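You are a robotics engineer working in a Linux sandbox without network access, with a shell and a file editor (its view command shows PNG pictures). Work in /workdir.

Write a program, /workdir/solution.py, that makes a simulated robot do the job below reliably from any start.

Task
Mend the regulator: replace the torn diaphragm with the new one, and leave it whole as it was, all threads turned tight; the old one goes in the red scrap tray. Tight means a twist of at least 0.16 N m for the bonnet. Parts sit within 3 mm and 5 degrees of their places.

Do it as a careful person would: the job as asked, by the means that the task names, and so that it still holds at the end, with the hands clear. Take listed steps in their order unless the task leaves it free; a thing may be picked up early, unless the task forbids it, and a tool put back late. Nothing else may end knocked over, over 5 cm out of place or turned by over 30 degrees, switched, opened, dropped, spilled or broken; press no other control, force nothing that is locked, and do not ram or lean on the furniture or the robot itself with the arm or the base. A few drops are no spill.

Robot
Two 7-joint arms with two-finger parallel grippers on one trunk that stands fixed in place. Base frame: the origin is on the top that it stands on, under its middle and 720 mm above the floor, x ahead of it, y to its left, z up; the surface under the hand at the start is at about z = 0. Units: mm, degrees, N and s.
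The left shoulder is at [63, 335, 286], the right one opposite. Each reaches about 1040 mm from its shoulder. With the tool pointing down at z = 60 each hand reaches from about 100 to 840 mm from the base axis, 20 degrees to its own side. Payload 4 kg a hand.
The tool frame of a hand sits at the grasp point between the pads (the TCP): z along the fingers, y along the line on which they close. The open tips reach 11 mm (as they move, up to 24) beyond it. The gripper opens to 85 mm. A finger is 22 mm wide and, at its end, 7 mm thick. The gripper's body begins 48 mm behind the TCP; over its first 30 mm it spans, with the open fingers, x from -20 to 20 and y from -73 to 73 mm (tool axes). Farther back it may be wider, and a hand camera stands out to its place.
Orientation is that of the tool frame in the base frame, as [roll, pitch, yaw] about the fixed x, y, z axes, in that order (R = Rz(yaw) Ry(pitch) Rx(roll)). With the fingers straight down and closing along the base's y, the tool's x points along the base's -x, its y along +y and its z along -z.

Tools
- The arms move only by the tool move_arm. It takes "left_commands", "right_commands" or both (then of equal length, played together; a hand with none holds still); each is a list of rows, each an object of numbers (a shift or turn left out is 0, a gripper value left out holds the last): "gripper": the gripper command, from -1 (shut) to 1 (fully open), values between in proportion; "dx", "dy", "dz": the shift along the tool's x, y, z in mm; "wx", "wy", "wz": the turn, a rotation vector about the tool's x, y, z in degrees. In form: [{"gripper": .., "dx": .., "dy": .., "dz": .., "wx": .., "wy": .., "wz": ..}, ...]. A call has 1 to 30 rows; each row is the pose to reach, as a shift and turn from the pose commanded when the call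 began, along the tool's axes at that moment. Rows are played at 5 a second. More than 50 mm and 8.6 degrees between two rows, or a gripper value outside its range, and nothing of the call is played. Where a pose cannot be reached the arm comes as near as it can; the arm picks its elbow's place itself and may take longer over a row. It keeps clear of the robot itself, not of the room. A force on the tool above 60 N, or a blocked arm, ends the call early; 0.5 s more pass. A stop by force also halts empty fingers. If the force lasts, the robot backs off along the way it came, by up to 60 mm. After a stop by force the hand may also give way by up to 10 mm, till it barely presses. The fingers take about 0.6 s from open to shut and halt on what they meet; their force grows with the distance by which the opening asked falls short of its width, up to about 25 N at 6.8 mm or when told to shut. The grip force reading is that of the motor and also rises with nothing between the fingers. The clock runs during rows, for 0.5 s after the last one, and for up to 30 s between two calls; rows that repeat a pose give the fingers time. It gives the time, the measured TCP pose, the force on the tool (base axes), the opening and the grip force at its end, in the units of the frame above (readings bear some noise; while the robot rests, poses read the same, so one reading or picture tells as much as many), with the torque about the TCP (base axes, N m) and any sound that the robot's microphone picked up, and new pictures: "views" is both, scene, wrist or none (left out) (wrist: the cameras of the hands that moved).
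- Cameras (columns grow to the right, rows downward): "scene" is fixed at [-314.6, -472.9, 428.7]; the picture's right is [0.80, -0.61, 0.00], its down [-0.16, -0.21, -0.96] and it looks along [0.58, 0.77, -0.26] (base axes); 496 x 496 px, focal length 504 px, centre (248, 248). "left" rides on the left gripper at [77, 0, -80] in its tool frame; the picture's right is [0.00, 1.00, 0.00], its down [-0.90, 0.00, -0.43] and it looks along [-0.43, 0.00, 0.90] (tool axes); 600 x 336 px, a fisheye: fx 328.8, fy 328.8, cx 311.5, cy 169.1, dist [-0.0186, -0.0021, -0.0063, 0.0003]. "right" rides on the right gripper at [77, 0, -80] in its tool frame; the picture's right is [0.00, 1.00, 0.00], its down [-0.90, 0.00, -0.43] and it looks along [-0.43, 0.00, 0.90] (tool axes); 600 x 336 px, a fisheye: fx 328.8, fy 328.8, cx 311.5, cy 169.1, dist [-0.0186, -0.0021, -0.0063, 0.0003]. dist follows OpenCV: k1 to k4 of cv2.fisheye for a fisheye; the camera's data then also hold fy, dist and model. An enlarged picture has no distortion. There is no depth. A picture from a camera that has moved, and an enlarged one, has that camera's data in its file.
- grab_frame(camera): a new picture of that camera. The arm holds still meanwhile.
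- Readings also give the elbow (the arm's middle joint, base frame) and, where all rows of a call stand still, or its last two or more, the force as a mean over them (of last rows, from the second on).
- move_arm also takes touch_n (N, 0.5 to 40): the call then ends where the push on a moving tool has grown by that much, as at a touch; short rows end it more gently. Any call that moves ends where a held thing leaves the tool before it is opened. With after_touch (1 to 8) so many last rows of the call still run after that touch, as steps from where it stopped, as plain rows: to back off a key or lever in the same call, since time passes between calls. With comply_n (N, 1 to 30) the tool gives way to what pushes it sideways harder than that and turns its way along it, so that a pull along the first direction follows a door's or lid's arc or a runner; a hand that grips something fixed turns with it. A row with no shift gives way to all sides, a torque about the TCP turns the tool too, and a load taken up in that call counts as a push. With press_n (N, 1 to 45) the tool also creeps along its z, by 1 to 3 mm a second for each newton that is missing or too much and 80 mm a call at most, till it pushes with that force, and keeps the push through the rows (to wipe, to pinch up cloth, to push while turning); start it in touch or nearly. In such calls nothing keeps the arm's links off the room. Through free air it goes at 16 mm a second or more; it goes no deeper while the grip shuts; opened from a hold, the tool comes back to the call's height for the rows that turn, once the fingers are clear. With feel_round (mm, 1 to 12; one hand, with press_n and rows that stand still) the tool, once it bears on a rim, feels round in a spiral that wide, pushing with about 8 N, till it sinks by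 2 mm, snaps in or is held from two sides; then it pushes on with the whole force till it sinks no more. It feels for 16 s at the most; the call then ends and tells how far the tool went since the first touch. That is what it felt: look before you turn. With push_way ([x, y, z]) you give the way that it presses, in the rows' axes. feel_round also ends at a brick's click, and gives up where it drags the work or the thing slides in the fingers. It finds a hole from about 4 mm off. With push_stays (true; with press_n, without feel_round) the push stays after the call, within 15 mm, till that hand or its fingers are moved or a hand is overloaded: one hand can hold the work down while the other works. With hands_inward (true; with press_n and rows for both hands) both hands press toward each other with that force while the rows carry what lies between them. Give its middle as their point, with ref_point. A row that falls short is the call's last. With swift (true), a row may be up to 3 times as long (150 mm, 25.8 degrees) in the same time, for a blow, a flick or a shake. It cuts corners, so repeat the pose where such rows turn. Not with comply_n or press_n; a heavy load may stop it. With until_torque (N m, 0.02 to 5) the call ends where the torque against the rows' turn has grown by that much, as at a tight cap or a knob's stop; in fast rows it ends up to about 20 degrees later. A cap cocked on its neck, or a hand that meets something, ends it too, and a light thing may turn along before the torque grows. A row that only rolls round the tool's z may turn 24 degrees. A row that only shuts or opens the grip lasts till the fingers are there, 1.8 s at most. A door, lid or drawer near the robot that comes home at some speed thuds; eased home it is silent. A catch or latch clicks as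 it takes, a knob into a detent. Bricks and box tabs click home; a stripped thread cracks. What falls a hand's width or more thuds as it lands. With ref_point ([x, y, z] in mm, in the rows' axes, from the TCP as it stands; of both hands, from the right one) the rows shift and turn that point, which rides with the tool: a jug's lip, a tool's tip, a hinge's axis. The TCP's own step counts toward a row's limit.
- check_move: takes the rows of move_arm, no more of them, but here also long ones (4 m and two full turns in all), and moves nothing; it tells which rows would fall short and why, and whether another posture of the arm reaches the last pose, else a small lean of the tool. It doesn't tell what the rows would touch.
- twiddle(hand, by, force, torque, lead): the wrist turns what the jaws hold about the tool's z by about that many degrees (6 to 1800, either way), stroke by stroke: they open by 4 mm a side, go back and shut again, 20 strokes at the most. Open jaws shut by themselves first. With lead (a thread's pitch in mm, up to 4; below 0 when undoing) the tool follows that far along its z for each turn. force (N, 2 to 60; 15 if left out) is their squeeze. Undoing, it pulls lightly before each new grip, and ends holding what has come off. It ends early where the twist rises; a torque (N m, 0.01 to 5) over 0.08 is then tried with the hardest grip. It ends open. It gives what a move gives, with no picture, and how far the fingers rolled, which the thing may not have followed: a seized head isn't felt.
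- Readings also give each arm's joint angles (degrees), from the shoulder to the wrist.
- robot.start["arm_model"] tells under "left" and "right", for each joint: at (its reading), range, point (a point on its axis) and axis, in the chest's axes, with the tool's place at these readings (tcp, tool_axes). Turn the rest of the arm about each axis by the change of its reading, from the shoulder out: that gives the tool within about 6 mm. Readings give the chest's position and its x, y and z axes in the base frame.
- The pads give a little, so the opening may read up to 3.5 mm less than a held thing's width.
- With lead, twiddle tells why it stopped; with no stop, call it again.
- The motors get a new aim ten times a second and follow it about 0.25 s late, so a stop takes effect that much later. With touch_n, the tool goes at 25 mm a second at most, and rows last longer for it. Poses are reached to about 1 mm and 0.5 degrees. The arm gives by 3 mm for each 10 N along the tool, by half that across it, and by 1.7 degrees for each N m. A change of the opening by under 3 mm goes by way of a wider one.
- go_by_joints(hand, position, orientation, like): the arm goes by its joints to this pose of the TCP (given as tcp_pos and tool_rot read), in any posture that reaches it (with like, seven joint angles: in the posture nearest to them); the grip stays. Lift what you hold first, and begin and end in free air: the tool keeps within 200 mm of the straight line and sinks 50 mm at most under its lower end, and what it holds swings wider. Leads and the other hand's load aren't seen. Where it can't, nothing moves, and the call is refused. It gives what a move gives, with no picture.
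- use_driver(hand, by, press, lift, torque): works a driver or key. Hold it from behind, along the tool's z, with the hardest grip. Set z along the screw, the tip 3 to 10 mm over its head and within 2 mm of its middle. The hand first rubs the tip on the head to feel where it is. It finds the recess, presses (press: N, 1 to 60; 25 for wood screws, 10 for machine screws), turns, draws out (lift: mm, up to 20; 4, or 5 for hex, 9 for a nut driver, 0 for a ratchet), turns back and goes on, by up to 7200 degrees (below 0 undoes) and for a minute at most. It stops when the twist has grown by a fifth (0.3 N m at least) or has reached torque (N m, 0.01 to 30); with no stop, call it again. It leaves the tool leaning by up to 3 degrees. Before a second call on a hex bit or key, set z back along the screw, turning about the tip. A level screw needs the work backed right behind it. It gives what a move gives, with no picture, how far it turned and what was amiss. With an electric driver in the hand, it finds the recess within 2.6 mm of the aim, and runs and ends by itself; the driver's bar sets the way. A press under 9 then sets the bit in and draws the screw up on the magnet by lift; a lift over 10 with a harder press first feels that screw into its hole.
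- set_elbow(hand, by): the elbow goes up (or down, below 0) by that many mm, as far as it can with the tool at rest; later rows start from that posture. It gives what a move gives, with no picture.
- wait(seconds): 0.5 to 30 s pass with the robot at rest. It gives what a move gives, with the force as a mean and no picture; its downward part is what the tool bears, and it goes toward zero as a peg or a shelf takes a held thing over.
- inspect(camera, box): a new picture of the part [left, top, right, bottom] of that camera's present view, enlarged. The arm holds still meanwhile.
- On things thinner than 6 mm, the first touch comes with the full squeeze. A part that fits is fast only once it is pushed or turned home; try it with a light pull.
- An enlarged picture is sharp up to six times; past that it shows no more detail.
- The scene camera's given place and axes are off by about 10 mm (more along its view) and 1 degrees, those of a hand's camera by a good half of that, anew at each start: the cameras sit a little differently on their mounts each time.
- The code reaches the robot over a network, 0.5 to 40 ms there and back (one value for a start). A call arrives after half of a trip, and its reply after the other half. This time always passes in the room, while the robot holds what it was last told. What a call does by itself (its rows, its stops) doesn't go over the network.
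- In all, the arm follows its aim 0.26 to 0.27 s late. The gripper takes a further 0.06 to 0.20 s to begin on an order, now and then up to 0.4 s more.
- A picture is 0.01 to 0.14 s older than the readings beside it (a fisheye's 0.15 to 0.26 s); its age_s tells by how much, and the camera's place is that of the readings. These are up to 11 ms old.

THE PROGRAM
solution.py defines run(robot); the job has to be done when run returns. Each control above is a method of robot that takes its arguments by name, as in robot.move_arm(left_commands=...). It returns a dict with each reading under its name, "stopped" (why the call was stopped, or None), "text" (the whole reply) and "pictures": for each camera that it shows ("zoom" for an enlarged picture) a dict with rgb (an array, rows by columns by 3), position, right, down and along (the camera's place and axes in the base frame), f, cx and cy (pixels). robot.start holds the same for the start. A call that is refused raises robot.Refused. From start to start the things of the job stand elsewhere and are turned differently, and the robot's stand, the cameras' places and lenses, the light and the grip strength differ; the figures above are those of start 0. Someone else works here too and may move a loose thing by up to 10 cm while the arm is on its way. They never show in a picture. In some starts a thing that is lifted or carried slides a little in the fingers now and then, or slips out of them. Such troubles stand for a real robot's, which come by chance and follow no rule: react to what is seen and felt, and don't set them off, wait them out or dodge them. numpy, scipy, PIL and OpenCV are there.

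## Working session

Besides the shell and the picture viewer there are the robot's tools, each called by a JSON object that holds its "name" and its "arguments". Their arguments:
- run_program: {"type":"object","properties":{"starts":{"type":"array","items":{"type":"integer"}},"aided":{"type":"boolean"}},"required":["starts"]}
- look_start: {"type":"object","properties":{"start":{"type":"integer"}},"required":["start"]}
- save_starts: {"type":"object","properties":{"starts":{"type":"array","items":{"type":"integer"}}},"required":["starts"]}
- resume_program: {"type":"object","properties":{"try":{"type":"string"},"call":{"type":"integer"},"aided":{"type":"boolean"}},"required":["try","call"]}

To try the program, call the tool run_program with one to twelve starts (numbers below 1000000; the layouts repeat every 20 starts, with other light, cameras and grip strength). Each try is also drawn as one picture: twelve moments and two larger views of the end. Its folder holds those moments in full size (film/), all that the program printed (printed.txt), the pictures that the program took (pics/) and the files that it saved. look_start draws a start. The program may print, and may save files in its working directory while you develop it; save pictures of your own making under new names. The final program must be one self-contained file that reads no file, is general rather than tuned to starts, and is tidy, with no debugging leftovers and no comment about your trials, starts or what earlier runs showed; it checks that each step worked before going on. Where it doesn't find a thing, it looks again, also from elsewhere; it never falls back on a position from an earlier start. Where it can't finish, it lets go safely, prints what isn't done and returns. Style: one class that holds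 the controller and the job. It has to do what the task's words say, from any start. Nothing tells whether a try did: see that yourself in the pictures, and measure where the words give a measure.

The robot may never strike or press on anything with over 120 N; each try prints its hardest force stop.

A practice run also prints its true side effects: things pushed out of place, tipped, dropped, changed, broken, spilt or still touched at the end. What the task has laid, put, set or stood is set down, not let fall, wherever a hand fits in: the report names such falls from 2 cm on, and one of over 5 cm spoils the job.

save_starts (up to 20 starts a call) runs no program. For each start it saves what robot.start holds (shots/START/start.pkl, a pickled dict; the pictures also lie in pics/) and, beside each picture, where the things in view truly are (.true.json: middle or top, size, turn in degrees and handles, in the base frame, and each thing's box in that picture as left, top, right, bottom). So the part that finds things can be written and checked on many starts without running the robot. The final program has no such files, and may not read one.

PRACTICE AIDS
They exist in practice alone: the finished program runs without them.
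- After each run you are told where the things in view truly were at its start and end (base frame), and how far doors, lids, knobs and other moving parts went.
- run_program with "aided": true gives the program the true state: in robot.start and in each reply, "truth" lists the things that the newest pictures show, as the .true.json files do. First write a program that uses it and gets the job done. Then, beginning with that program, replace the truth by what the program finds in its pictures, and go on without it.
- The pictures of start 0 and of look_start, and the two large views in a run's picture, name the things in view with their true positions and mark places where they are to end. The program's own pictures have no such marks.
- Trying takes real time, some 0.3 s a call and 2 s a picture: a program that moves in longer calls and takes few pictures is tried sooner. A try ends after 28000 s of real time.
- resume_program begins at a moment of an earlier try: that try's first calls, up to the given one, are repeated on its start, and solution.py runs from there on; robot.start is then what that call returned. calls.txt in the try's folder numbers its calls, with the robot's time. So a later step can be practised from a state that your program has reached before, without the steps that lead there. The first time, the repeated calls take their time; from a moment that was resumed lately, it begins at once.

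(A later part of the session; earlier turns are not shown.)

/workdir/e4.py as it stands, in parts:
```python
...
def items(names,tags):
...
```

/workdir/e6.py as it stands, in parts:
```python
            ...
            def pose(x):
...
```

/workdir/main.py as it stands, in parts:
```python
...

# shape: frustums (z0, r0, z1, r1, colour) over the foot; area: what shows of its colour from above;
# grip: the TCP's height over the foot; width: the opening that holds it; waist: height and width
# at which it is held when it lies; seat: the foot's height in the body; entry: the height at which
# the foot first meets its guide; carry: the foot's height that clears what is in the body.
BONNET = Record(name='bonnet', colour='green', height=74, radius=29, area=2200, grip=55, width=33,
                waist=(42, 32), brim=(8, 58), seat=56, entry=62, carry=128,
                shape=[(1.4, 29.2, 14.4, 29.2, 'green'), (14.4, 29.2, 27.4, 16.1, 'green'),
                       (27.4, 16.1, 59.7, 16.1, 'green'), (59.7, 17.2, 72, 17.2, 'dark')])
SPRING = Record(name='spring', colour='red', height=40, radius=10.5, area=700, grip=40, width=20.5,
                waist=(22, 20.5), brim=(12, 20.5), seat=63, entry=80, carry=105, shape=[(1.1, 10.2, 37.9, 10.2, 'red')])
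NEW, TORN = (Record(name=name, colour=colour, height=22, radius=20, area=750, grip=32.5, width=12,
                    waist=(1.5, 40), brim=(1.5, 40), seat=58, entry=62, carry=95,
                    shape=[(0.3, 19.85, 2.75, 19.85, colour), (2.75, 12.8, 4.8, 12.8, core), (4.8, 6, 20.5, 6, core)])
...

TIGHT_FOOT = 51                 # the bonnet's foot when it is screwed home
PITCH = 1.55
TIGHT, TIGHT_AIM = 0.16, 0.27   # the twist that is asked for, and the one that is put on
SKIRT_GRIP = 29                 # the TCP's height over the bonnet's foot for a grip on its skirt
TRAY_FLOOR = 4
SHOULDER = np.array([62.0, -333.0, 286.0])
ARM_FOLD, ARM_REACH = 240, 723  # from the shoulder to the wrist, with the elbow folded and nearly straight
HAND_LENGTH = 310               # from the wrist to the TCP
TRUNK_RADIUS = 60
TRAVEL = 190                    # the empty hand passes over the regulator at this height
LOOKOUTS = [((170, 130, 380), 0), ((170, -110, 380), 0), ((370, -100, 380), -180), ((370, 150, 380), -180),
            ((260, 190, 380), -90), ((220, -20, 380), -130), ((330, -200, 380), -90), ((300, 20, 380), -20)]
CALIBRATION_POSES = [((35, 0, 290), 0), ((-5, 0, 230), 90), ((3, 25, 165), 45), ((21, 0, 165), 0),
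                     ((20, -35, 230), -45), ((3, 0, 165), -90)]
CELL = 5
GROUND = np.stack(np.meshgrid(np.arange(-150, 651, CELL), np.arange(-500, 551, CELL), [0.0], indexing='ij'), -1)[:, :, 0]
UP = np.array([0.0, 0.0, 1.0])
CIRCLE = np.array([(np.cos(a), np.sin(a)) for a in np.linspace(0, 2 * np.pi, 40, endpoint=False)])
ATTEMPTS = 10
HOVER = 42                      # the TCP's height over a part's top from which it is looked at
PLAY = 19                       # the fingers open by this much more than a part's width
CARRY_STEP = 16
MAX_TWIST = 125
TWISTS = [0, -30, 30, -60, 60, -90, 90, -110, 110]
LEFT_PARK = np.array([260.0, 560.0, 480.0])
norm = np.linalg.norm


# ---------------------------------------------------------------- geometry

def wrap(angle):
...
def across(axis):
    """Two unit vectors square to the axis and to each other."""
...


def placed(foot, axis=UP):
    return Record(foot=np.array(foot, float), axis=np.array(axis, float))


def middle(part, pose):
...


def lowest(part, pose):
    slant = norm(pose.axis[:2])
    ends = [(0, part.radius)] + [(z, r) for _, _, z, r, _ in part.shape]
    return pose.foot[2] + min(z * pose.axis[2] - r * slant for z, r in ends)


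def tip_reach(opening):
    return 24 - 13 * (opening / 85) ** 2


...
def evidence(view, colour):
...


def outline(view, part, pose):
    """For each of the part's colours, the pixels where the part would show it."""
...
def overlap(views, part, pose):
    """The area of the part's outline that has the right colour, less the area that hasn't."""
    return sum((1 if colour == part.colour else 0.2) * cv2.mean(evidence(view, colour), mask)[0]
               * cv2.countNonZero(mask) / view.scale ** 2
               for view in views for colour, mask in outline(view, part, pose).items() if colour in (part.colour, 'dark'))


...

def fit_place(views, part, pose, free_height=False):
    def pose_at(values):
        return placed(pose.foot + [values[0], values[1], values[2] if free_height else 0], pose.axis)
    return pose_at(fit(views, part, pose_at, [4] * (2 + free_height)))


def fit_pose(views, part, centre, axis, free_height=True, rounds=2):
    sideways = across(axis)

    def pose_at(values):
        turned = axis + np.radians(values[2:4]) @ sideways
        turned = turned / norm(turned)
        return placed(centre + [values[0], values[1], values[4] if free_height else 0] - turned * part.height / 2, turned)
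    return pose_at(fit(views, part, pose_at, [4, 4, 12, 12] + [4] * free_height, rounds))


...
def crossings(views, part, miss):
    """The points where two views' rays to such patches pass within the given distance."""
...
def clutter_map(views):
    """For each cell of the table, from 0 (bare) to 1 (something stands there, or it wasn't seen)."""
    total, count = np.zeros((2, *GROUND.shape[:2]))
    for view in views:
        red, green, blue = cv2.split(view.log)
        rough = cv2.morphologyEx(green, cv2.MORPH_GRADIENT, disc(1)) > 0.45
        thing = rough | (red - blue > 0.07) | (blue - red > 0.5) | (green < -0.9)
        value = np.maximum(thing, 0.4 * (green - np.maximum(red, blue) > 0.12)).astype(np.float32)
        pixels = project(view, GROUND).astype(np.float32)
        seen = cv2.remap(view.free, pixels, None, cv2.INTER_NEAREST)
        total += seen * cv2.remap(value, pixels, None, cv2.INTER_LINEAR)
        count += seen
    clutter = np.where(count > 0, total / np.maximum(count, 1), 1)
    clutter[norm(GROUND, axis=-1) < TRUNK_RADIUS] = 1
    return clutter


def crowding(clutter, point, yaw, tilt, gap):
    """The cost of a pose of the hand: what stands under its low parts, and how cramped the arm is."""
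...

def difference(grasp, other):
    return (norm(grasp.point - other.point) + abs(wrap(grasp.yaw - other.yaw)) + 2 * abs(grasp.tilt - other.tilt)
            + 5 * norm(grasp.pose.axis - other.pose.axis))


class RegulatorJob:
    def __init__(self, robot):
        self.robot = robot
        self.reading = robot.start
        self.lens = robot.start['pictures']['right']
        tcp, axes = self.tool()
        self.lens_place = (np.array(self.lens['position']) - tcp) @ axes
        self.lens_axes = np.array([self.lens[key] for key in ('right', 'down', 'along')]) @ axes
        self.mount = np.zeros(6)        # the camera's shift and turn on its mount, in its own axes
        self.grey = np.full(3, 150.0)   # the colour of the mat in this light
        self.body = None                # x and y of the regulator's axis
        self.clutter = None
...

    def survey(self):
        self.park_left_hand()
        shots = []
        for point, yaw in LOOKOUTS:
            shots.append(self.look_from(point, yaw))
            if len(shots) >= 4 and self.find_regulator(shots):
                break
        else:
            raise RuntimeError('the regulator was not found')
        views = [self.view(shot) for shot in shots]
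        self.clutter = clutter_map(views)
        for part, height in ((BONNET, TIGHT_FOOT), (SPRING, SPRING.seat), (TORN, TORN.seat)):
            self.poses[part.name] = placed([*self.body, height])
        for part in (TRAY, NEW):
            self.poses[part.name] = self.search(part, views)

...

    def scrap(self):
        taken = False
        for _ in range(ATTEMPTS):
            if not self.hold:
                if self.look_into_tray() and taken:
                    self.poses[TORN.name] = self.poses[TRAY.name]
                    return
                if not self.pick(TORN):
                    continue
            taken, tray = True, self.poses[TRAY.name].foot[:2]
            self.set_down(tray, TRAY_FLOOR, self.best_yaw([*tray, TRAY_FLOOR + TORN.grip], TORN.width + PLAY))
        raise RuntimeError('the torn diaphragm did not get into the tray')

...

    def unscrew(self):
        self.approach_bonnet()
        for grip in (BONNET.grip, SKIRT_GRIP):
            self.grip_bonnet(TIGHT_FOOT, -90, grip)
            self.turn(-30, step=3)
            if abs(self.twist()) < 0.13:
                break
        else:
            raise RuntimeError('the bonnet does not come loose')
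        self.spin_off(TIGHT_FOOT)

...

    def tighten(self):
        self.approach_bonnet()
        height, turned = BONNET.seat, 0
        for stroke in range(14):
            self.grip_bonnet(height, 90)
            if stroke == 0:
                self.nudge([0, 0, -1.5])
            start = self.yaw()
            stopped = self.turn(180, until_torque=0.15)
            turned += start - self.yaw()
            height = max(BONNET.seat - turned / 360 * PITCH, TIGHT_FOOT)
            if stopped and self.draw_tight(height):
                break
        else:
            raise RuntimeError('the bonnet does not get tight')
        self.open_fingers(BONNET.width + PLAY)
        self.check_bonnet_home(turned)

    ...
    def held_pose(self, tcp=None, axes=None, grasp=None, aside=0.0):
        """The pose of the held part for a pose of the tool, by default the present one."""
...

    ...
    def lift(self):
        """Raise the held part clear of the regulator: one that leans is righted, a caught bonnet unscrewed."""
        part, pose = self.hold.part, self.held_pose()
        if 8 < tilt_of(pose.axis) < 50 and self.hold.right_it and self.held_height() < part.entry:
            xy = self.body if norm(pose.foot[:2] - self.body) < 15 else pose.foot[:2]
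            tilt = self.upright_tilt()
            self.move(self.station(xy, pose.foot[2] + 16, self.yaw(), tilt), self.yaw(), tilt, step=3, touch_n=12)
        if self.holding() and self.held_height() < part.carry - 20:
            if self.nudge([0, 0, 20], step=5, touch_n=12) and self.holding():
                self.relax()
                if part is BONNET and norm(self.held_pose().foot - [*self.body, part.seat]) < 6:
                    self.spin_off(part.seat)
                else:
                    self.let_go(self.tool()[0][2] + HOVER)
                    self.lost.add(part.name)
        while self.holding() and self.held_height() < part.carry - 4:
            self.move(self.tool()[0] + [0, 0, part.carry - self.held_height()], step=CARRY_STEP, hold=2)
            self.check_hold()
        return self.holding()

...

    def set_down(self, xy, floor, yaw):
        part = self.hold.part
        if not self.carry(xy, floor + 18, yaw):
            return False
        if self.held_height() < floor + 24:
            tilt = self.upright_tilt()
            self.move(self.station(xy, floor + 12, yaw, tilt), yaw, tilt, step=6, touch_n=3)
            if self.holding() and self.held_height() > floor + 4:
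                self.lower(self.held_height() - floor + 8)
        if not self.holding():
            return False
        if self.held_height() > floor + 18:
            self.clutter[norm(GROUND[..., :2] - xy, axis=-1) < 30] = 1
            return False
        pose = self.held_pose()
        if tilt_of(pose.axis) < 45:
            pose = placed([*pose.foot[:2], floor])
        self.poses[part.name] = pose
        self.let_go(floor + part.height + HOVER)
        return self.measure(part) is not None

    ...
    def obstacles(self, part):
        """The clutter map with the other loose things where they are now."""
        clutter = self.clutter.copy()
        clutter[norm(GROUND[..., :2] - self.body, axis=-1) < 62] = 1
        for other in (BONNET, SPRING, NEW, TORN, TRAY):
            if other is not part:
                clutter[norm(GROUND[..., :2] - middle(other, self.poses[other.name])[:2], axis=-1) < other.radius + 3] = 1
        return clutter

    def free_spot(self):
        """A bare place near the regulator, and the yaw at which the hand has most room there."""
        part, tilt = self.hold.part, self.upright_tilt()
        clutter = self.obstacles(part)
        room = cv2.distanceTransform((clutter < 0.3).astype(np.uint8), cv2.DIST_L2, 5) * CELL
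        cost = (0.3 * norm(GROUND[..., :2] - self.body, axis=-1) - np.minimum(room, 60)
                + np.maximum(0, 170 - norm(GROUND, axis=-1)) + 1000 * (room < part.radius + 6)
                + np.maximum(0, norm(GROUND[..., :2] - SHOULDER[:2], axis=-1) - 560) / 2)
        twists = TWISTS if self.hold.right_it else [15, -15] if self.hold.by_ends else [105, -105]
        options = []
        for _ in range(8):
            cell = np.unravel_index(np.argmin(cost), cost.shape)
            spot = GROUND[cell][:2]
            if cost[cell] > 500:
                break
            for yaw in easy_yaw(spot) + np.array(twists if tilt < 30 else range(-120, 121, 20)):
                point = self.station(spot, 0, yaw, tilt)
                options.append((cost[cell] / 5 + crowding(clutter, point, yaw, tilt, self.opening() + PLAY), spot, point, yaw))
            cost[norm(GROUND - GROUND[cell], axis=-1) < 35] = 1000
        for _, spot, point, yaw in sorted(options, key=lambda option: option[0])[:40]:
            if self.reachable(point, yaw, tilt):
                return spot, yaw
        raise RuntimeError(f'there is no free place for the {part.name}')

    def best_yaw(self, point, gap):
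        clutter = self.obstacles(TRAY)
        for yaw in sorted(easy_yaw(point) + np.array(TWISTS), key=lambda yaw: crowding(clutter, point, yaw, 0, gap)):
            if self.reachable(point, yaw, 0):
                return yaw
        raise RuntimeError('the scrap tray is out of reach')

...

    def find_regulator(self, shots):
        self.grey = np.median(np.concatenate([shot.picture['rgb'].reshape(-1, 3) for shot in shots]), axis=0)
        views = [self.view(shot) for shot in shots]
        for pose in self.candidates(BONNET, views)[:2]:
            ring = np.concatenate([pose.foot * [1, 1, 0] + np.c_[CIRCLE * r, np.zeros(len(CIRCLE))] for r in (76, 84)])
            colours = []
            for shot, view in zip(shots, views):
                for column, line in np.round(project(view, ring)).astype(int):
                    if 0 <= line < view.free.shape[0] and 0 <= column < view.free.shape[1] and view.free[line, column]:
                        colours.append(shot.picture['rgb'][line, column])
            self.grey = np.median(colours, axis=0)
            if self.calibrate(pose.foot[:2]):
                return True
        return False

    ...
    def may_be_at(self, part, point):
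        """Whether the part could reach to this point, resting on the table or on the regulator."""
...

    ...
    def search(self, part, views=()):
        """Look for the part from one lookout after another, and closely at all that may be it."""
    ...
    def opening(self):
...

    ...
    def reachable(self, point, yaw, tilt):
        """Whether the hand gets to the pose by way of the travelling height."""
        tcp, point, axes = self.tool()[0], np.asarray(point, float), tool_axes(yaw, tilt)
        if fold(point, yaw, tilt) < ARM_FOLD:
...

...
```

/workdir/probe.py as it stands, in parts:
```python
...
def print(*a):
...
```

```bash
cd /workdir && python - <<'E'
s=open('main.py').read()
def rep(a,b,n=1):
    global s
    assert s.count(a)==n,(a,s.count(a))
    s=s.replace(a,b)
rep("if part is BONNET and norm(self.held_pose().foot - [*self.body, part.seat]) < 6:","if part is BONNET and norm(pose.foot - [*self.body, part.seat]) < 8:")
open('main.py','w').write(s)
E
python -m pyflakes main.py 2>&1 | head -3; awk 'length>120{print NR": "length": "$0}' main.py; python - <<'E'
import re,ast
s=open('/workdir/main.py').read(); t=ast.parse(s)
names=[n.name for n in ast.walk(t) if isinstance(n,ast.FunctionDef)]+[x.id for n in t.body if isinstance(n,ast.Assign) for x in ast.walk(n.targets[0]) if isinstance(x,ast.Name)]
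print('unused:',[n for n in names if len(re.findall(r'\b'+n+r'\b',s))<2])
print('no docstring:',[n.name for n in ast.walk(t) if isinstance(n,ast.FunctionDef) and not ast.get_docstring(n) and n.end_lineno-n.lineno>6])
E
```

```text
python3.13: No module named pyflakes
48: 121: GROUND = np.stack(np.meshgrid(np.arange(-150, 651, CELL), np.arange(-500, 551, CELL), [0.0], indexing='ij'), -1)[:, :, 0]
219: 122:                for view in views for colour, mask in outline(view, part, pose).items() if colour in (part.colour, 'dark'))
263: 122:         return placed(centre + [values[0], values[1], values[4] if free_height else 0] - turned * part.height / 2, turned)
287: 122:                 if norm(ends[0] - ends[1]) < miss and all(norm(ends.mean(0) - p) > 0.6 * part.radius + 6 for p in points):
818: 122:                 clutter[norm(GROUND[..., :2] - middle(other, self.poses[other.name])[:2], axis=-1) < other.radius + 3] = 1
838: 127:                 options.append((cost[cell] / 5 + crowding(clutter, point, yaw, tilt, self.opening() + PLAY), spot, point, yaw))
918: 124:         points = [point for point in crossings(views, part, 30 if self.body is None else 16) if self.may_be_at(part, point)]
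927: 127:                 if pose.score > 0.25 and self.may_be_at(part, pose.foot) and all(norm(pose.foot - p.foot) > 12 for p in found):
1055: 123:             nominal = dict(zip(('right', 'down', 'along'), self.lens_axes @ axes.T), position=tcp + axes @ self.lens_place)
1082: 128:         view.log = np.log(cv2.GaussianBlur(rgb, (0, 0), 0.6) / self.grey.astype(np.float32) + 0.065) - np.log(np.float32(1.065))
unused: ['__init__']
no docstring: ['fit_pose', '__init__', 'run', 'survey', 'scrap', 'unscrew', 'tighten', 'set_down', 'find_regulator', 'errors']
```

```bash
cd /workdir && python - <<'E'
s=open('main.py').read()
def rep(a,b,n=1):
    global s
    assert s.count(a)==n,(a,s.count(a))
    s=s.replace(a,b)
rep('''# shape: frustums (z0, r0, z1, r1, colour) over the foot; area: what shows of its colour from above;
# grip: the TCP's height over the foot; width: the opening that holds it; waist: height and width
# at which it is held when it lies; seat: the foot's height in the body; entry: the height at which
# the foot first meets its guide; carry: the foot's height that clears what is in the body.
''','''# shape: frustums (z0, r0, z1, r1, colour) over the foot; area: what shows of its colour from above;
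# grip: the TCP's height over the foot; width: the opening that holds it; waist and brim: height and
# width at which it is held when it lies and when it is upside down; seat: the foot's height in the
# body; entry: where the foot first meets its guide; carry: the foot's height that clears the body.
''')
rep('''                waist=(22, 20.5), brim=(12, 20.5), seat=63, entry=80, carry=105, shape=[(1.1, 10.2, 37.9, 10.2, 'red')])
''','''                waist=(22, 20.5), brim=(12, 20.5), seat=63, entry=80, carry=105,
                shape=[(1.1, 10.2, 37.9, 10.2, 'red')])
''')
a=s.index("TIGHT_FOOT = 51"); b=s.index("norm = np.linalg.norm")
s=s[:a]+'''TIGHT_FOOT = 51                 # the bonnet's foot when it is screwed home
PITCH = 1.55
TIGHT, TIGHT_AIM = 0.16, 0.27   # the twist that is asked for, and the one that is put on
SKIRT_GRIP = 29                 # the TCP's height over the bonnet's foot for a grip on its skirt
TRAY_FLOOR = 4

SHOULDER = np.array([62.0, -333.0, 286.0])
ARM_FOLD, ARM_REACH = 240, 723  # from the shoulder to the wrist, with the elbow folded and nearly straight
HAND_LENGTH = 310               # from the wrist to the TCP
TRUNK_RADIUS = 60
LEFT_PARK = np.array([260.0, 560.0, 480.0])
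MAX_TWIST = 125                 # a twist is the hand's yaw less the one at which the wrist is at ease
TWISTS = [0, -30, 30, -60, 60, -90, 90, -110, 110]

ATTEMPTS = 10
TRAVEL = 190                    # the empty hand passes over the regulator at this height
HOVER = 42                      # the TCP's height over a part's top from which it is looked at
PLAY = 19                       # the fingers open by this much more than a part's width
CARRY_STEP = 16                 # the way per row with a part in the fingers
# The TCP and yaw for wide views of the table; its offset from the bonnet and twist for close ones.
LOOKOUTS = [((170, 130, 380), 0), ((170, -110, 380), 0), ((370, -100, 380), -180), ((370, 150, 380), -180),
            ((260, 190, 380), -90), ((220, -20, 380), -130), ((330, -200, 380), -90), ((300, 20, 380), -20)]
CALIBRATION_POSES = [((35, 0, 290), 0), ((-5, 0, 230), 90), ((3, 25, 165), 45), ((21, 0, 165), 0),
                     ((20, -35, 230), -45), ((3, 0, 165), -90)]

CELL = 5                        # the table is mapped in cells of this size
GROUND = np.moveaxis(np.mgrid[-150:651:CELL, -500:551:CELL, 0:1][..., 0], 0, -1).astype(float)
UP = np.array([0.0, 0.0, 1.0])
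CIRCLE = np.array([(np.cos(a), np.sin(a)) for a in np.linspace(0, 2 * np.pi, 40, endpoint=False)])
'''+s[b:]
rep('''    return sum((1 if colour == part.colour else 0.2) * cv2.mean(evidence(view, colour), mask)[0]
               * cv2.countNonZero(mask) / view.scale ** 2
               for view in views for colour, mask in outline(view, part, pose).items() if colour in (part.colour, 'dark'))
''','''    weights = {part.colour: 1, 'dark': 0.2}
    return sum(weights[colour] * cv2.mean(evidence(view, colour), mask)[0] * cv2.countNonZero(mask) / view.scale ** 2
               for view in views for colour, mask in outline(view, part, pose).items() if colour in weights)
''')
rep('''def fit_place(views, part, pose, free_height=False):
''','''def fit_place(views, part, pose, free_height=False):
    """The pose, shifted to suit the views."""
''')
rep('''    sideways = across(axis)

''','''    """The pose that suits the views, sought from the given middle and axis."""
    sideways = across(axis)

''')
rep('''        return placed(centre + [values[0], values[1], values[4] if free_height else 0] - turned * part.height / 2, turned)
''','''        shift = [values[0], values[1], values[4] if free_height else 0]
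        return placed(centre + shift - turned * part.height / 2, turned)
''')
rep('''                if norm(ends[0] - ends[1]) < miss and all(norm(ends.mean(0) - p) > 0.6 * part.radius + 6 for p in points):
                    points.append(ends.mean(0))
''','''                known = any(norm(ends.mean(0) - point) <= 0.6 * part.radius + 6 for point in points)
                if norm(ends[0] - ends[1]) < miss and not known:
                    points.append(ends.mean(0))
''')
rep('''def tip_reach(opening):
''','''def within(xy, radius):
    """The table's cells that lie within the radius round a place."""
    return norm(GROUND[..., :2] - xy[:2], axis=-1) < radius


def tip_reach(opening):
    """How far the fingertips stand beyond the TCP."""
''')
rep("    clutter[norm(GROUND, axis=-1) < TRUNK_RADIUS] = 1\n","    clutter[within((0, 0), TRUNK_RADIUS)] = 1\n")
rep("            self.clutter[norm(GROUND[..., :2] - xy, axis=-1) < 30] = 1\n","            self.clutter[within(xy, 30)] = 1\n")
rep("        clutter[norm(GROUND[..., :2] - self.body, axis=-1) < 62] = 1\n","        clutter[within(self.body, 62)] = 1\n")
rep("                clutter[norm(GROUND[..., :2] - middle(other, self.poses[other.name])[:2], axis=-1) < other.radius + 3] = 1\n","                clutter[within(middle(other, self.poses[other.name]), other.radius + 3)] = 1\n")
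rep("            cost[norm(GROUND - GROUND[cell], axis=-1) < 35] = 1000\n","            cost[within(spot, 35)] = 1000\n")
rep('''                options.append((cost[cell] / 5 + crowding(clutter, point, yaw, tilt, self.opening() + PLAY), spot, point, yaw))
''','''                total = cost[cell] / 5 + crowding(clutter, point, yaw, tilt, self.opening() + PLAY)
                options.append((total, spot, point, yaw))
''')
rep('''        points = [point for point in crossings(views, part, 30 if self.body is None else 16) if self.may_be_at(part, point)]
''','''        miss = 30 if self.body is None else 16
        points = [point for point in crossings(views, part, miss) if self.may_be_at(part, point)]
''')
rep('''                if pose.score > 0.25 and self.may_be_at(part, pose.foot) and all(norm(pose.foot - p.foot) > 12 for p in found):
''','''                known = any(norm(pose.foot - other.foot) <= 12 for other in found)
                if pose.score > 0.25 and self.may_be_at(part, pose.foot) and not known:
''')
rep('''            nominal = dict(zip(('right', 'down', 'along'), self.lens_axes @ axes.T), position=tcp + axes @ self.lens_place)
            camera = self.camera({**self.lens, **nominal})
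''','''            turned = dict(zip(('right', 'down', 'along'), self.lens_axes @ axes.T))
            camera = self.camera({**self.lens, **turned, 'position': tcp + axes @ self.lens_place})
''')
rep('''        view.log = np.log(cv2.GaussianBlur(rgb, (0, 0), 0.6) / self.grey.astype(np.float32) + 0.065) - np.log(np.float32(1.065))
''','''        view.log = np.log((cv2.GaussianBlur(rgb, (0, 0), 0.6) / self.grey + 0.065) / 1.065).astype(np.float32)
''')
rep('''def lowest(part, pose):
''','''def lowest(part, pose):
    """The height of the part's lowest point."""
''')
rep('''def placed(foot, axis=UP):
''','''def placed(foot, axis=UP):
    """A part's pose: the middle of its foot, and the way from there to its top."""
''')
rep('''def difference(grasp, other):
''','''def difference(grasp, other):
    """How unlike two grasps are."""
''')
rep('''class RegulatorJob:
''','''class RegulatorJob:
    """The controller of the right arm, and the job that it does."""

''')
rep('''    def survey(self):
''','''    def survey(self):
        """Look over the table, and find the things of the job and the free room between them."""
''')
rep('''    def scrap(self):
''','''    def scrap(self):
        """Set the torn diaphragm down in the tray, and see that it lies there."""
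''')
rep('''    def unscrew(self):
''','''    def unscrew(self):
        """Loosen the bonnet, by its wider skirt if the neck slips, and turn it out."""
''')
rep('''    def tighten(self):
''','''    def tighten(self):
        """Turn the seated bonnet in, stroke by stroke, and draw it tight."""
''')
rep('''    def set_down(self, xy, floor, yaw):
''','''    def set_down(self, xy, floor, yaw):
        """Put the held part on the surface at the given height; whether it is seen there afterwards."""
''')
rep('''    def find_regulator(self, shots):
''','''    def find_regulator(self, shots):
        """Find the bonnet in wide pictures, take the mat's colour beside it, and calibrate on it."""
''')
rep('''    def best_yaw(self, point, gap):
''','''    def best_yaw(self, point, gap):
        """The yaw at which the hand has most room at a point over the tray."""
''')
rep('''        """Whether the hand gets to the pose by way of the travelling height."""''','''        """Whether the hand gets to the pose, travelling upright and tilting only over it."""''')
open('main.py','w').write(s)
E
awk 'length>120{print NR": "length}' main.py; python - <<'E'
import sys; sys.path.insert(0,'/workdir')
import main, main_v17, numpy as np
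print(main.GROUND.shape, np.array_equal(main.GROUND, main_v17.GROUND))
E
cat main.py dbg.py > solution.py
```

```text
(161, 211, 3) True
```

{"name": "run_program", "arguments": {"starts": [64,65,66,67,68,69,70,71,72,73,74,75], "aided": true}}

```text
start 64: the program ran to its end; ended at 515 s after 386 calls; force stops 0; side effects: none; picture: runs/025_start64/film.png
truly, at the start (base frame, mm): diaphragm middle [87.0, -29.0, 11.0], turned 158.0 degrees; bonnet middle [245.0, 165.0, 88.0], turned -90.0 degrees; red scrap tray top [270.0, 330.0, 4.0], turned -90.0 degrees; dust cap middle [545.0, 700.0, 355.0], turned 0.0 degrees; gas meter middle [610.0, 685.0, 220.0], turned 0.0 degrees; dust cap middle [675.0, 700.0, 355.0], turned 0.0 degrees; regulator leaflet middle [538.0, 181.0, 133.0], turned -90.0 degrees; pulse sensor middle [180.0, -130.0, 28.0], turned -90.0 degrees; scrap tray middle [270.0, 330.0, 12.0], turned -90.0 degrees
truly, at the end (base frame, mm): bonnet middle [245.0, 165.0, 88.0], turned -28.0 degrees; torn diaphragm middle [271.0, 331.0, 15.0], turned -88.0 degrees; red scrap tray top [270.0, 330.0, 4.0], turned -90.0 degrees; scrap tray middle [270.0, 330.0, 12.0], turned -90.0 degrees; dust cap middle [545.0, 700.0, 355.0], turned 0.0 degrees; regulator leaflet middle [538.0, 181.0, 133.0], turned -90.0 degrees; pulse sensor middle [180.0, -130.0, 28.0], turned -90.0 degrees
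The bonnet was tightened with 0.28 N m.
The regulator is mended.
calls 386 pics 53 clock 514.7

start 65: the program ran to its end; ended at 464 s after 340 calls; force stops 0; side effects: none; picture: runs/025_start65/film.png
truly, at the start (base frame, mm): diaphragm middle [160.0, -12.0, 11.0], turned -180.0 degrees; bonnet middle [295.0, 65.0, 88.0], turned -90.0 degrees; red scrap tray top [320.0, 230.0, 4.0], turned -90.0 degrees; dust cap middle [595.0, 600.0, 355.0], turned 0.0 degrees; regulator leaflet middle [553.0, 111.0, 133.0], turned -74.0 degrees; gas meter middle [660.0, 585.0, 220.0], turned 0.0 degrees; dust cap middle [725.0, 600.0, 355.0], turned 0.0 degrees; scrap tray middle [320.0, 230.0, 12.0], turned -90.0 degrees; pulse sensor middle [230.0, -230.0, 28.0], turned -90.0 degrees
truly, at the end (base frame, mm): diaphragm middle [295.0, 64.0, 69.0], turned -163.0 degrees; bonnet middle [295.0, 65.0, 88.0], turned 36.0 degrees; torn diaphragm middle [322.0, 233.0, 15.0], turned -84.0 degrees; red scrap tray top [320.0, 230.0, 4.0], turned -90.0 degrees; regulator leaflet middle [553.0, 111.0, 133.0], turned -74.0 degrees; scrap tray middle [320.0, 230.0, 12.0], turned -90.0 degrees; dust cap middle [595.0, 600.0, 355.0], turned 0.0 degrees; pulse sensor middle [230.0, -230.0, 28.0], turned -90.0 degrees
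The bonnet was tightened with 0.28 N m.
The regulator is mended.
calls 340 pics 53 clock 463.7

start 66: the program ran to its end; ended at 492 s after 369 calls; force stops 0; side effects: none; picture: runs/025_start66/film.png
truly, at the start (base frame, mm): diaphragm middle [181.0, 10.0, 11.0], turned 87.0 degrees; bonnet middle [295.0, 65.0, 88.0], turned -90.0 degrees; red scrap tray top [320.0, 230.0, 4.0], turned -90.0 degrees; regulator leaflet middle [547.0, 43.0, 133.0], turned -74.0 degrees; dust cap middle [595.0, 600.0, 355.0], turned 0.0 degrees; scrap tray middle [320.0, 230.0, 12.0], turned -90.0 degrees
truly, at the end (base frame, mm): diaphragm middle [295.0, 65.0, 69.0], turned 76.0 degrees; bonnet middle [295.0, 65.0, 88.0], turned 35.0 degrees; torn diaphragm middle [320.0, 233.0, 15.0], turned -84.0 degrees; red scrap tray top [320.0, 230.0, 4.0], turned -90.0 degrees; regulator leaflet middle [547.0, 43.0, 133.0], turned -74.0 degrees; scrap tray middle [320.0, 230.0, 12.0], turned -90.0 degrees; dust cap middle [595.0, 600.0, 355.0], turned 0.0 degrees; pulse sensor middle [230.0, -230.0, 28.0], turned -90.0 degrees
The bonnet was tightened with 0.29 N m.
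The regulator is mended.
calls 369 pics 53 clock 492.1

start 67: the program ran to its end; ended at 504 s after 369 calls; force stops 0; side effects: none; picture: runs/025_start67/film.png
truly, at the start (base frame, mm): diaphragm middle [233.0, -138.0, 11.0], turned -175.0 degrees; bonnet middle [295.0, 65.0, 88.0], turned -90.0 degrees; red scrap tray top [320.0, 230.0, 4.0], turned -90.0 degrees; scrap tray middle [320.0, 230.0, 12.0], turned -90.0 degrees; regulator leaflet middle [611.0, 29.0, 133.0], turned -93.0 degrees; dust cap middle [595.0, 600.0, 355.0], turned 0.0 degrees; pulse sensor middle [230.0, -230.0, 28.0], turned -90.0 degrees
truly, at the end (base frame, mm): diaphragm middle [294.0, 65.0, 69.0], turned -162.0 degrees; bonnet middle [295.0, 65.0, 88.0], turned 37.0 degrees; torn diaphragm middle [321.0, 232.0, 15.0], turned -84.0 degrees; red scrap tray top [320.0, 230.0, 4.0], turned -90.0 degrees; scrap tray middle [320.0, 230.0, 12.0], turned -90.0 degrees; dust cap middle [595.0, 600.0, 355.0], turned 0.0 degrees; regulator leaflet middle [611.0, 29.0, 133.0], turned -93.0 degrees; pulse sensor middle [230.0, -230.0, 28.0], turned -90.0 degrees
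The bonnet was tightened with 0.29 N m.
The regulator is mended.
calls 369 pics 53 clock 504.5

start 68: the program ran to its end; ended at 555 s after 401 calls; force stops 0; side effects: none; picture: runs/025_start68/film.png
truly, at the start (base frame, mm): diaphragm middle [79.0, -19.0, 11.0], turned 89.0 degrees; bonnet middle [245.0, 115.0, 88.0], turned -90.0 degrees; red scrap tray top [270.0, 280.0, 4.0], turned -90.0 degrees; dust cap middle [545.0, 650.0, 355.0], turned 0.0 degrees; regulator leaflet middle [481.0, 189.0, 133.0], turned -82.0 degrees; gas meter middle [610.0, 635.0, 220.0], turned 0.0 degrees; dust cap middle [675.0, 650.0, 355.0], turned 0.0 degrees; pulse sensor middle [180.0, -180.0, 28.0], turned -90.0 degrees; scrap tray middle [270.0, 280.0, 12.0], turned -90.0 degrees
truly, at the end (base frame, mm): diaphragm middle [245.0, 115.0, 69.0], turned 177.0 degrees; bonnet middle [245.0, 115.0, 88.0], turned 37.0 degrees; torn diaphragm middle [272.0, 282.0, 15.0], turned -57.0 degrees; red scrap tray top [270.0, 280.0, 4.0], turned -90.0 degrees; dust cap middle [545.0, 650.0, 355.0], turned 0.0 degrees; regulator leaflet middle [481.0, 189.0, 133.0], turned -82.0 degrees; scrap tray middle [270.0, 280.0, 12.0], turned -90.0 degrees; pulse sensor middle [180.0, -180.0, 28.0], turned -90.0 degrees
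The bonnet was tightened with 0.29 N m.
The regulator is mended.
calls 401 pics 63 clock 554.5

start 69: the program ran to its end; ended at 561 s after 434 calls; force stops 0; side effects: none; picture: runs/025_start69/film.png
truly, at the start (base frame, mm): diaphragm middle [288.0, -121.0, 11.0], turned -61.0 degrees; bonnet middle [245.0, 65.0, 88.0], turned -90.0 degrees; red scrap tray top [270.0, 230.0, 4.0], turned -90.0 degrees; regulator leaflet middle [482.0, 97.0, 133.0], turned -80.0 degrees; scrap tray middle [270.0, 230.0, 12.0], turned -90.0 degrees; dust cap middle [545.0, 600.0, 355.0], turned 0.0 degrees; gas meter middle [610.0, 585.0, 220.0], turned 0.0 degrees; pulse sensor middle [180.0, -230.0, 28.0], turned -90.0 degrees; dust cap middle [675.0, 600.0, 355.0], turned 0.0 degrees
truly, at the end (base frame, mm): diaphragm middle [246.0, 65.0, 69.0], turned -68.0 degrees; bonnet middle [245.0, 65.0, 88.0], turned 36.0 degrees; torn diaphragm middle [271.0, 232.0, 15.0], turned -85.0 degrees; red scrap tray top [271.0, 231.0, 4.0], turned -90.0 degrees; dust cap middle [545.0, 600.0, 355.0], turned 0.0 degrees; regulator leaflet middle [482.0, 97.0, 133.0], turned -80.0 degrees; scrap tray middle [271.0, 231.0, 12.0], turned -90.0 degrees; pulse sensor middle [180.0, -230.0, 28.0], turned -90.0 degrees; dust cap middle [675.0, 600.0, 355.0], turned 0.0 degrees; gas meter middle [610.0, 585.0, 220.0], turned 0.0 degrees
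The bonnet was tightened with 0.28 N m.
The regulator is mended.
calls 434 pics 64 clock 561.3

start 70: the program ran to its end; ended at 649 s after 493 calls; force stops 0; side effects: none; picture: runs/025_start70/film.png
truly, at the start (base frame, mm): diaphragm middle [360.0, 121.0, 11.0], turned 158.0 degrees; bonnet middle [295.0, 115.0, 88.0], turned -90.0 degrees; red scrap tray top [320.0, 280.0, 4.0], turned -90.0 degrees; regulator leaflet middle [573.0, 79.0, 133.0], turned -91.0 degrees; dust cap middle [595.0, 650.0, 355.0], turned 0.0 degrees; pulse sensor middle [230.0, -180.0, 28.0], turned -90.0 degrees; scrap tray middle [320.0, 280.0, 12.0], turned -90.0 degrees; gas meter middle [660.0, 635.0, 220.0], turned 0.0 degrees; dust cap middle [725.0, 650.0, 355.0], turned 0.0 degrees; yellow hose plug middle [144.0, 482.0, 8.0], turned -90.0 degrees
truly, at the end (base frame, mm): diaphragm middle [295.0, 115.0, 69.0], turned -133.0 degrees; bonnet middle [295.0, 115.0, 88.0], turned -3.0 degrees; torn diaphragm middle [323.0, 282.0, 15.0], turned -82.0 degrees; red scrap tray top [321.0, 281.0, 4.0], turned -90.0 degrees; scrap tray middle [321.0, 281.0, 12.0], turned -90.0 degrees; dust cap middle [595.0, 650.0, 355.0], turned 0.0 degrees; regulator leaflet middle [573.0, 79.0, 133.0], turned -91.0 degrees; pulse sensor middle [230.0, -180.0, 28.0], turned -90.0 degrees
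The bonnet was tightened with 0.27 N m.
The regulator is mended.
calls 493 pics 89 clock 649.1

start 71: the program ran to its end; ended at 728 s after 574 calls; force stops 0; side effects: none; picture: runs/025_start71/film.png
truly, at the start (base frame, mm): diaphragm middle [149.0, -49.0, 11.0], turned -156.0 degrees; bonnet middle [295.0, 115.0, 88.0], turned -90.0 degrees; red scrap tray top [320.0, 280.0, 4.0], turned -90.0 degrees; regulator leaflet middle [581.0, 161.0, 133.0], turned -95.0 degrees; pulse sensor middle [230.0, -180.0, 28.0], turned -90.0 degrees; gas meter middle [660.0, 635.0, 220.0], turned 0.0 degrees; scrap tray middle [320.0, 280.0, 12.0], turned -90.0 degrees
truly, at the end (base frame, mm): diaphragm middle [295.0, 115.0, 69.0], turned -133.0 degrees; bonnet middle [295.0, 115.0, 88.0], turned -126.0 degrees; torn diaphragm middle [322.0, 282.0, 15.0], turned -85.0 degrees; red scrap tray top [320.0, 280.0, 4.0], turned -90.0 degrees; scrap tray middle [320.0, 280.0, 12.0], turned -90.0 degrees; regulator leaflet middle [581.0, 161.0, 133.0], turned -95.0 degrees; pulse sensor middle [230.0, -180.0, 28.0], turned -90.0 degrees
The bonnet was tightened with 0.26 N m.
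The regulator is mended.
calls 574 pics 86 clock 727.9

start 72: the program ran to its end; ended at 523 s after 386 calls; force stops 0; side effects: none; picture: runs/025_start72/film.png
truly, at the start (base frame, mm): diaphragm middle [192.0, 71.0, 11.0], turned -163.0 degrees; bonnet middle [295.0, 65.0, 88.0], turned -90.0 degrees; red scrap tray top [320.0, 230.0, 4.0], turned -90.0 degrees; regulator leaflet middle [565.0, 9.0, 133.0], turned -75.0 degrees; dust cap middle [595.0, 600.0, 355.0], turned 0.0 degrees; scrap tray middle [320.0, 230.0, 12.0], turned -90.0 degrees; yellow hose plug middle [144.0, 432.0, 8.0], turned -90.0 degrees
truly, at the end (base frame, mm): diaphragm middle [296.0, 64.0, 69.0], turned -176.0 degrees; bonnet middle [295.0, 65.0, 88.0], turned 35.0 degrees; torn diaphragm middle [320.0, 230.0, 15.0], turned -84.0 degrees; red scrap tray top [320.0, 230.0, 4.0], turned -90.0 degrees; scrap tray middle [320.0, 230.0, 12.0], turned -90.0 degrees; regulator leaflet middle [565.0, 9.0, 133.0], turned -75.0 degrees; dust cap middle [595.0, 600.0, 355.0], turned 0.0 degrees; pulse sensor middle [230.0, -230.0, 28.0], turned -90.0 degrees
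The bonnet was tightened with 0.27 N m.
The regulator is mended.
calls 386 pics 64 clock 522.5

start 73: the program ran to its end; ended at 538 s after 406 calls; force stops 0; side effects: none; picture: runs/025_start73/film.png
truly, at the start (base frame, mm): diaphragm middle [395.0, -246.0, 11.0], turned 105.0 degrees; bonnet middle [295.0, 65.0, 88.0], turned -90.0 degrees; red scrap tray top [320.0, 230.0, 4.0], turned -90.0 degrees; regulator leaflet middle [560.0, 133.0, 133.0], turned -79.0 degrees; scrap tray middle [320.0, 230.0, 12.0], turned -90.0 degrees; pulse sensor middle [230.0, -230.0, 28.0], turned -90.0 degrees; dust cap middle [595.0, 600.0, 355.0], turned 0.0 degrees; yellow hose plug middle [144.0, 432.0, 8.0], turned -90.0 degrees; turbine meter leaflet middle [584.0, -450.0, 133.0], turned -90.0 degrees
truly, at the end (base frame, mm): diaphragm middle [295.0, 65.0, 69.0], turned 151.0 degrees; bonnet middle [295.0, 65.0, 88.0], turned 30.0 degrees; torn diaphragm middle [321.0, 231.0, 15.0], turned -84.0 degrees; red scrap tray top [320.0, 230.0, 4.0], turned -90.0 degrees; scrap tray middle [320.0, 230.0, 12.0], turned -90.0 degrees; regulator leaflet middle [560.0, 133.0, 133.0], turned -79.0 degrees; dust cap middle [595.0, 600.0, 355.0], turned 0.0 degrees; pulse sensor middle [230.0, -230.0, 28.0], turned -90.0 degrees
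The bonnet was tightened with 0.69 N m.
The regulator is mended.
calls 406 pics 53 clock 537.6

start 74: the program ran to its end; ended at 603 s after 451 calls; force stops 0; side effects: none; picture: runs/025_start74/film.png
truly, at the start (base frame, mm): diaphragm middle [111.0, 61.0, 11.0], turned -9.0 degrees; bonnet middle [295.0, 65.0, 88.0], turned -90.0 degrees; red scrap tray top [320.0, 230.0, 4.0], turned -90.0 degrees; dust cap middle [595.0, 600.0, 355.0], turned 0.0 degrees; gas meter middle [660.0, 585.0, 220.0], turned 0.0 degrees; regulator leaflet middle [540.0, -2.0, 133.0], turned -96.0 degrees; dust cap middle [725.0, 600.0, 355.0], turned 0.0 degrees; pulse sensor middle [230.0, -230.0, 28.0], turned -90.0 degrees; scrap tray middle [320.0, 230.0, 12.0], turned -90.0 degrees
truly, at the end (base frame, mm): diaphragm middle [295.0, 65.0, 69.0], turned -2.0 degrees; bonnet middle [295.0, 65.0, 88.0], turned 40.0 degrees; torn diaphragm middle [321.0, 232.0, 15.0], turned -84.0 degrees; red scrap tray top [320.0, 230.0, 4.0], turned -90.0 degrees; regulator leaflet middle [540.0, -2.0, 133.0], turned -96.0 degrees; scrap tray middle [320.0, 230.0, 12.0], turned -90.0 degrees; dust cap middle [595.0, 600.0, 355.0], turned 0.0 degrees; pulse sensor middle [230.0, -230.0, 28.0], turned -90.0 degrees
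The bonnet was tightened with 0.29 N m.
The regulator is mended.
calls 451 pics 73 clock 603.1

start 75: the program ran to its end; ended at 539 s after 391 calls; force stops 0; side effects: none; picture: runs/025_start75/film.png
truly, at the start (base frame, mm): diaphragm middle [98.0, -25.0, 11.0], turned -173.0 degrees; bonnet middle [295.0, 65.0, 88.0], turned -90.0 degrees; red scrap tray top [320.0, 230.0, 4.0], turned -90.0 degrees; dust cap middle [595.0, 600.0, 355.0], turned 0.0 degrees; gas meter middle [660.0, 585.0, 220.0], turned 0.0 degrees; dust cap middle [725.0, 600.0, 355.0], turned 0.0 degrees; regulator leaflet middle [599.0, 45.0, 133.0], turned -90.0 degrees; scrap tray middle [320.0, 230.0, 12.0], turned -90.0 degrees
truly, at the end (base frame, mm): diaphragm middle [295.0, 64.0, 69.0], turned -179.0 degrees; bonnet middle [295.0, 65.0, 88.0], turned 38.0 degrees; torn diaphragm middle [322.0, 231.0, 15.0], turned -54.0 degrees; red scrap tray top [320.0, 230.0, 4.0], turned -90.0 degrees; scrap tray middle [320.0, 230.0, 12.0], turned -90.0 degrees; dust cap middle [595.0, 600.0, 355.0], turned 0.0 degrees; regulator leaflet middle [599.0, 45.0, 133.0], turned -90.0 degrees; pulse sensor middle [230.0, -230.0, 28.0], turned -90.0 degrees
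The bonnet was tightened with 0.30 N m.
The regulator is mended.
calls 391 pics 63 clock 539.0
```

```bash
cd /workdir && python ev.py 025
```

```text
025_start64 Fmax 7 slide:bonnet[ 2.8 18.2 -0.2] slide:spring[-0. 19.4 6.8] | 
025_start65 Fmax 5 | 
025_start66 Fmax 7 | 
025_start67 Fmax 12 feel | 
025_start68 Fmax 5 pickF:new search:new | 
025_start69 Fmax 5 slide:spring[ 0.4 16.5 0.2] instF:spring | 
025_start70 Fmax 5 SLIP:spring@#238 sound#238 instF:spring search:spring slide:bonnet[-0.1 20.7 0. ] instF:bonnet slide:bonnet[-0.8 23.4 0.2] instF:bonnet | 
025_start71 Fmax 7 SLIP:bonnet@#143 setF:bonnet respin slide:bonnet[-0.5 22.2 -0.1] SLIP:bonnet@#360 instF:bonnet slide:bonnet[-0.4 41.2 -0.5] instF:bonnet slide:bonnet[ 0.5 23. -0.5] instF:bonnet | 
025_start72 Fmax 5 slide:bonnet[-0.4 22.6 0.5] slide:new[-0. 25.8 -0.8] instF:new | 
025_start73 Fmax 7 feel | 
025_start74 Fmax 5 slide:bonnet[-0.1 20.2 -0.4] instF:bonnet slide:bonnet[-1.5 50.6 -0.7] instF:bonnet | 
025_start75 Fmax 6 pickF:new search:new | 
```

```bash
cd /workdir && python - <<'E'
import re,glob
for d in sorted(glob.glob('runs/02[045]_start*')):
    s=open(d+'/dbg.txt').read(); t=s[s.index('> tighten'):]
    st=re.findall(r"until_torque.*?\] \[[^\]]*, ([\d.-]+)\] F\S+ \S+ \S+ T(\S+) op\S+ (\S*)",t)
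    print(d[5:],len(st),st[-1][1],'stop' if st[-1][2] else 'no',re.search(r'> check_bonnet_home (\d+)',t)[1],' '.join(re.findall(r'< twist (\S+)',t)))
E
```

```text
020_start17 6 -0.23 stop 1069 0.18 0.18 0.14 0.19 0.22 0.24 0.28
020_start20 6 -0.21 stop 1068 0.25 0.30
020_start23 6 -0.2 stop 1068 0.21 0.19 0.19 0.13 0.22 0.27
020_start26 6 -0.22 stop 1068 0.26 0.25 0.25 0.29
020_start28 6 -0.25 stop 1070 0.15 0.19 0.21 0.22 0.20 0.25 0.28
020_start29 6 -0.24 stop 1068 0.22 0.23 0.24 0.28
020_start30 6 -0.22 stop 1069 0.21 0.18 0.15 0.13 0.22 0.25 0.26 0.30
020_start32 6 -0.25 stop 1068 0.27 0.26 0.29
020_start34 6 -0.24 stop 1069 0.24 0.26 0.30
020_start36 6 -0.2 stop 1071 0.21 0.23 0.25 0.28
020_start38 6 -0.24 stop 1067 0.24 0.26 0.28
020_start39 6 -0.17 stop 1070 0.24 0.27
024_start39 6 -0.29 stop 1068 0.23 0.24 0.28
024_start47 6 -0.23 stop 1066 0.17 0.16 0.22 0.24 0.26 0.28
024_start53 6 -0.12 stop 1070 0.21 0.22 0.23 0.23 0.19 0.16 0.28
024_start55 6 -0.3 stop 1069 0.25 0.24 0.26 0.24 0.25 0.26 0.52
024_start56 6 -0.27 stop 1068 0.24 0.24 0.28
024_start58 6 -0.22 stop 1070 0.22 0.24 0.26 0.29
024_start60 6 -0.22 stop 1068 0.14 0.14 0.10 0.22 0.24 0.26 0.25 0.30
024_start63 6 -0.19 stop 1066 0.22 0.20 0.18 0.24 0.27 0.29
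025_start64 6 -0.24 stop 1071 0.22 0.18 0.12 0.12 0.19 0.23 0.28
025_start65 6 -0.21 stop 1070 0.24 0.24 0.25 0.28
025_start66 6 -0.24 stop 1068 0.25 0.24 0.29
025_start67 6 -0.19 stop 1068 0.21 0.24 0.29
025_start68 6 -0.2 stop 1067 0.24 0.26 0.29
025_start69 6 -0.22 stop 1068 0.21 0.24 0.23 0.28
025_start70 6 -0.22 stop 1065 0.20 0.25 0.27 0.27
025_start71 6 -0.25 stop 1070 0.19 0.13 0.14 0.11 0.21 0.22 0.23 0.26
025_start72 6 -0.21 stop 1069 0.26 0.24 0.27
025_start73 6 -0.22 stop 1068 0.24 0.26 0.26 0.27 0.27 0.27 0.69
025_start74 6 -0.13 stop 1070 0.25 0.26 0.29
025_start75 6 -0.17 stop 1069 0.25 0.24 0.30
```

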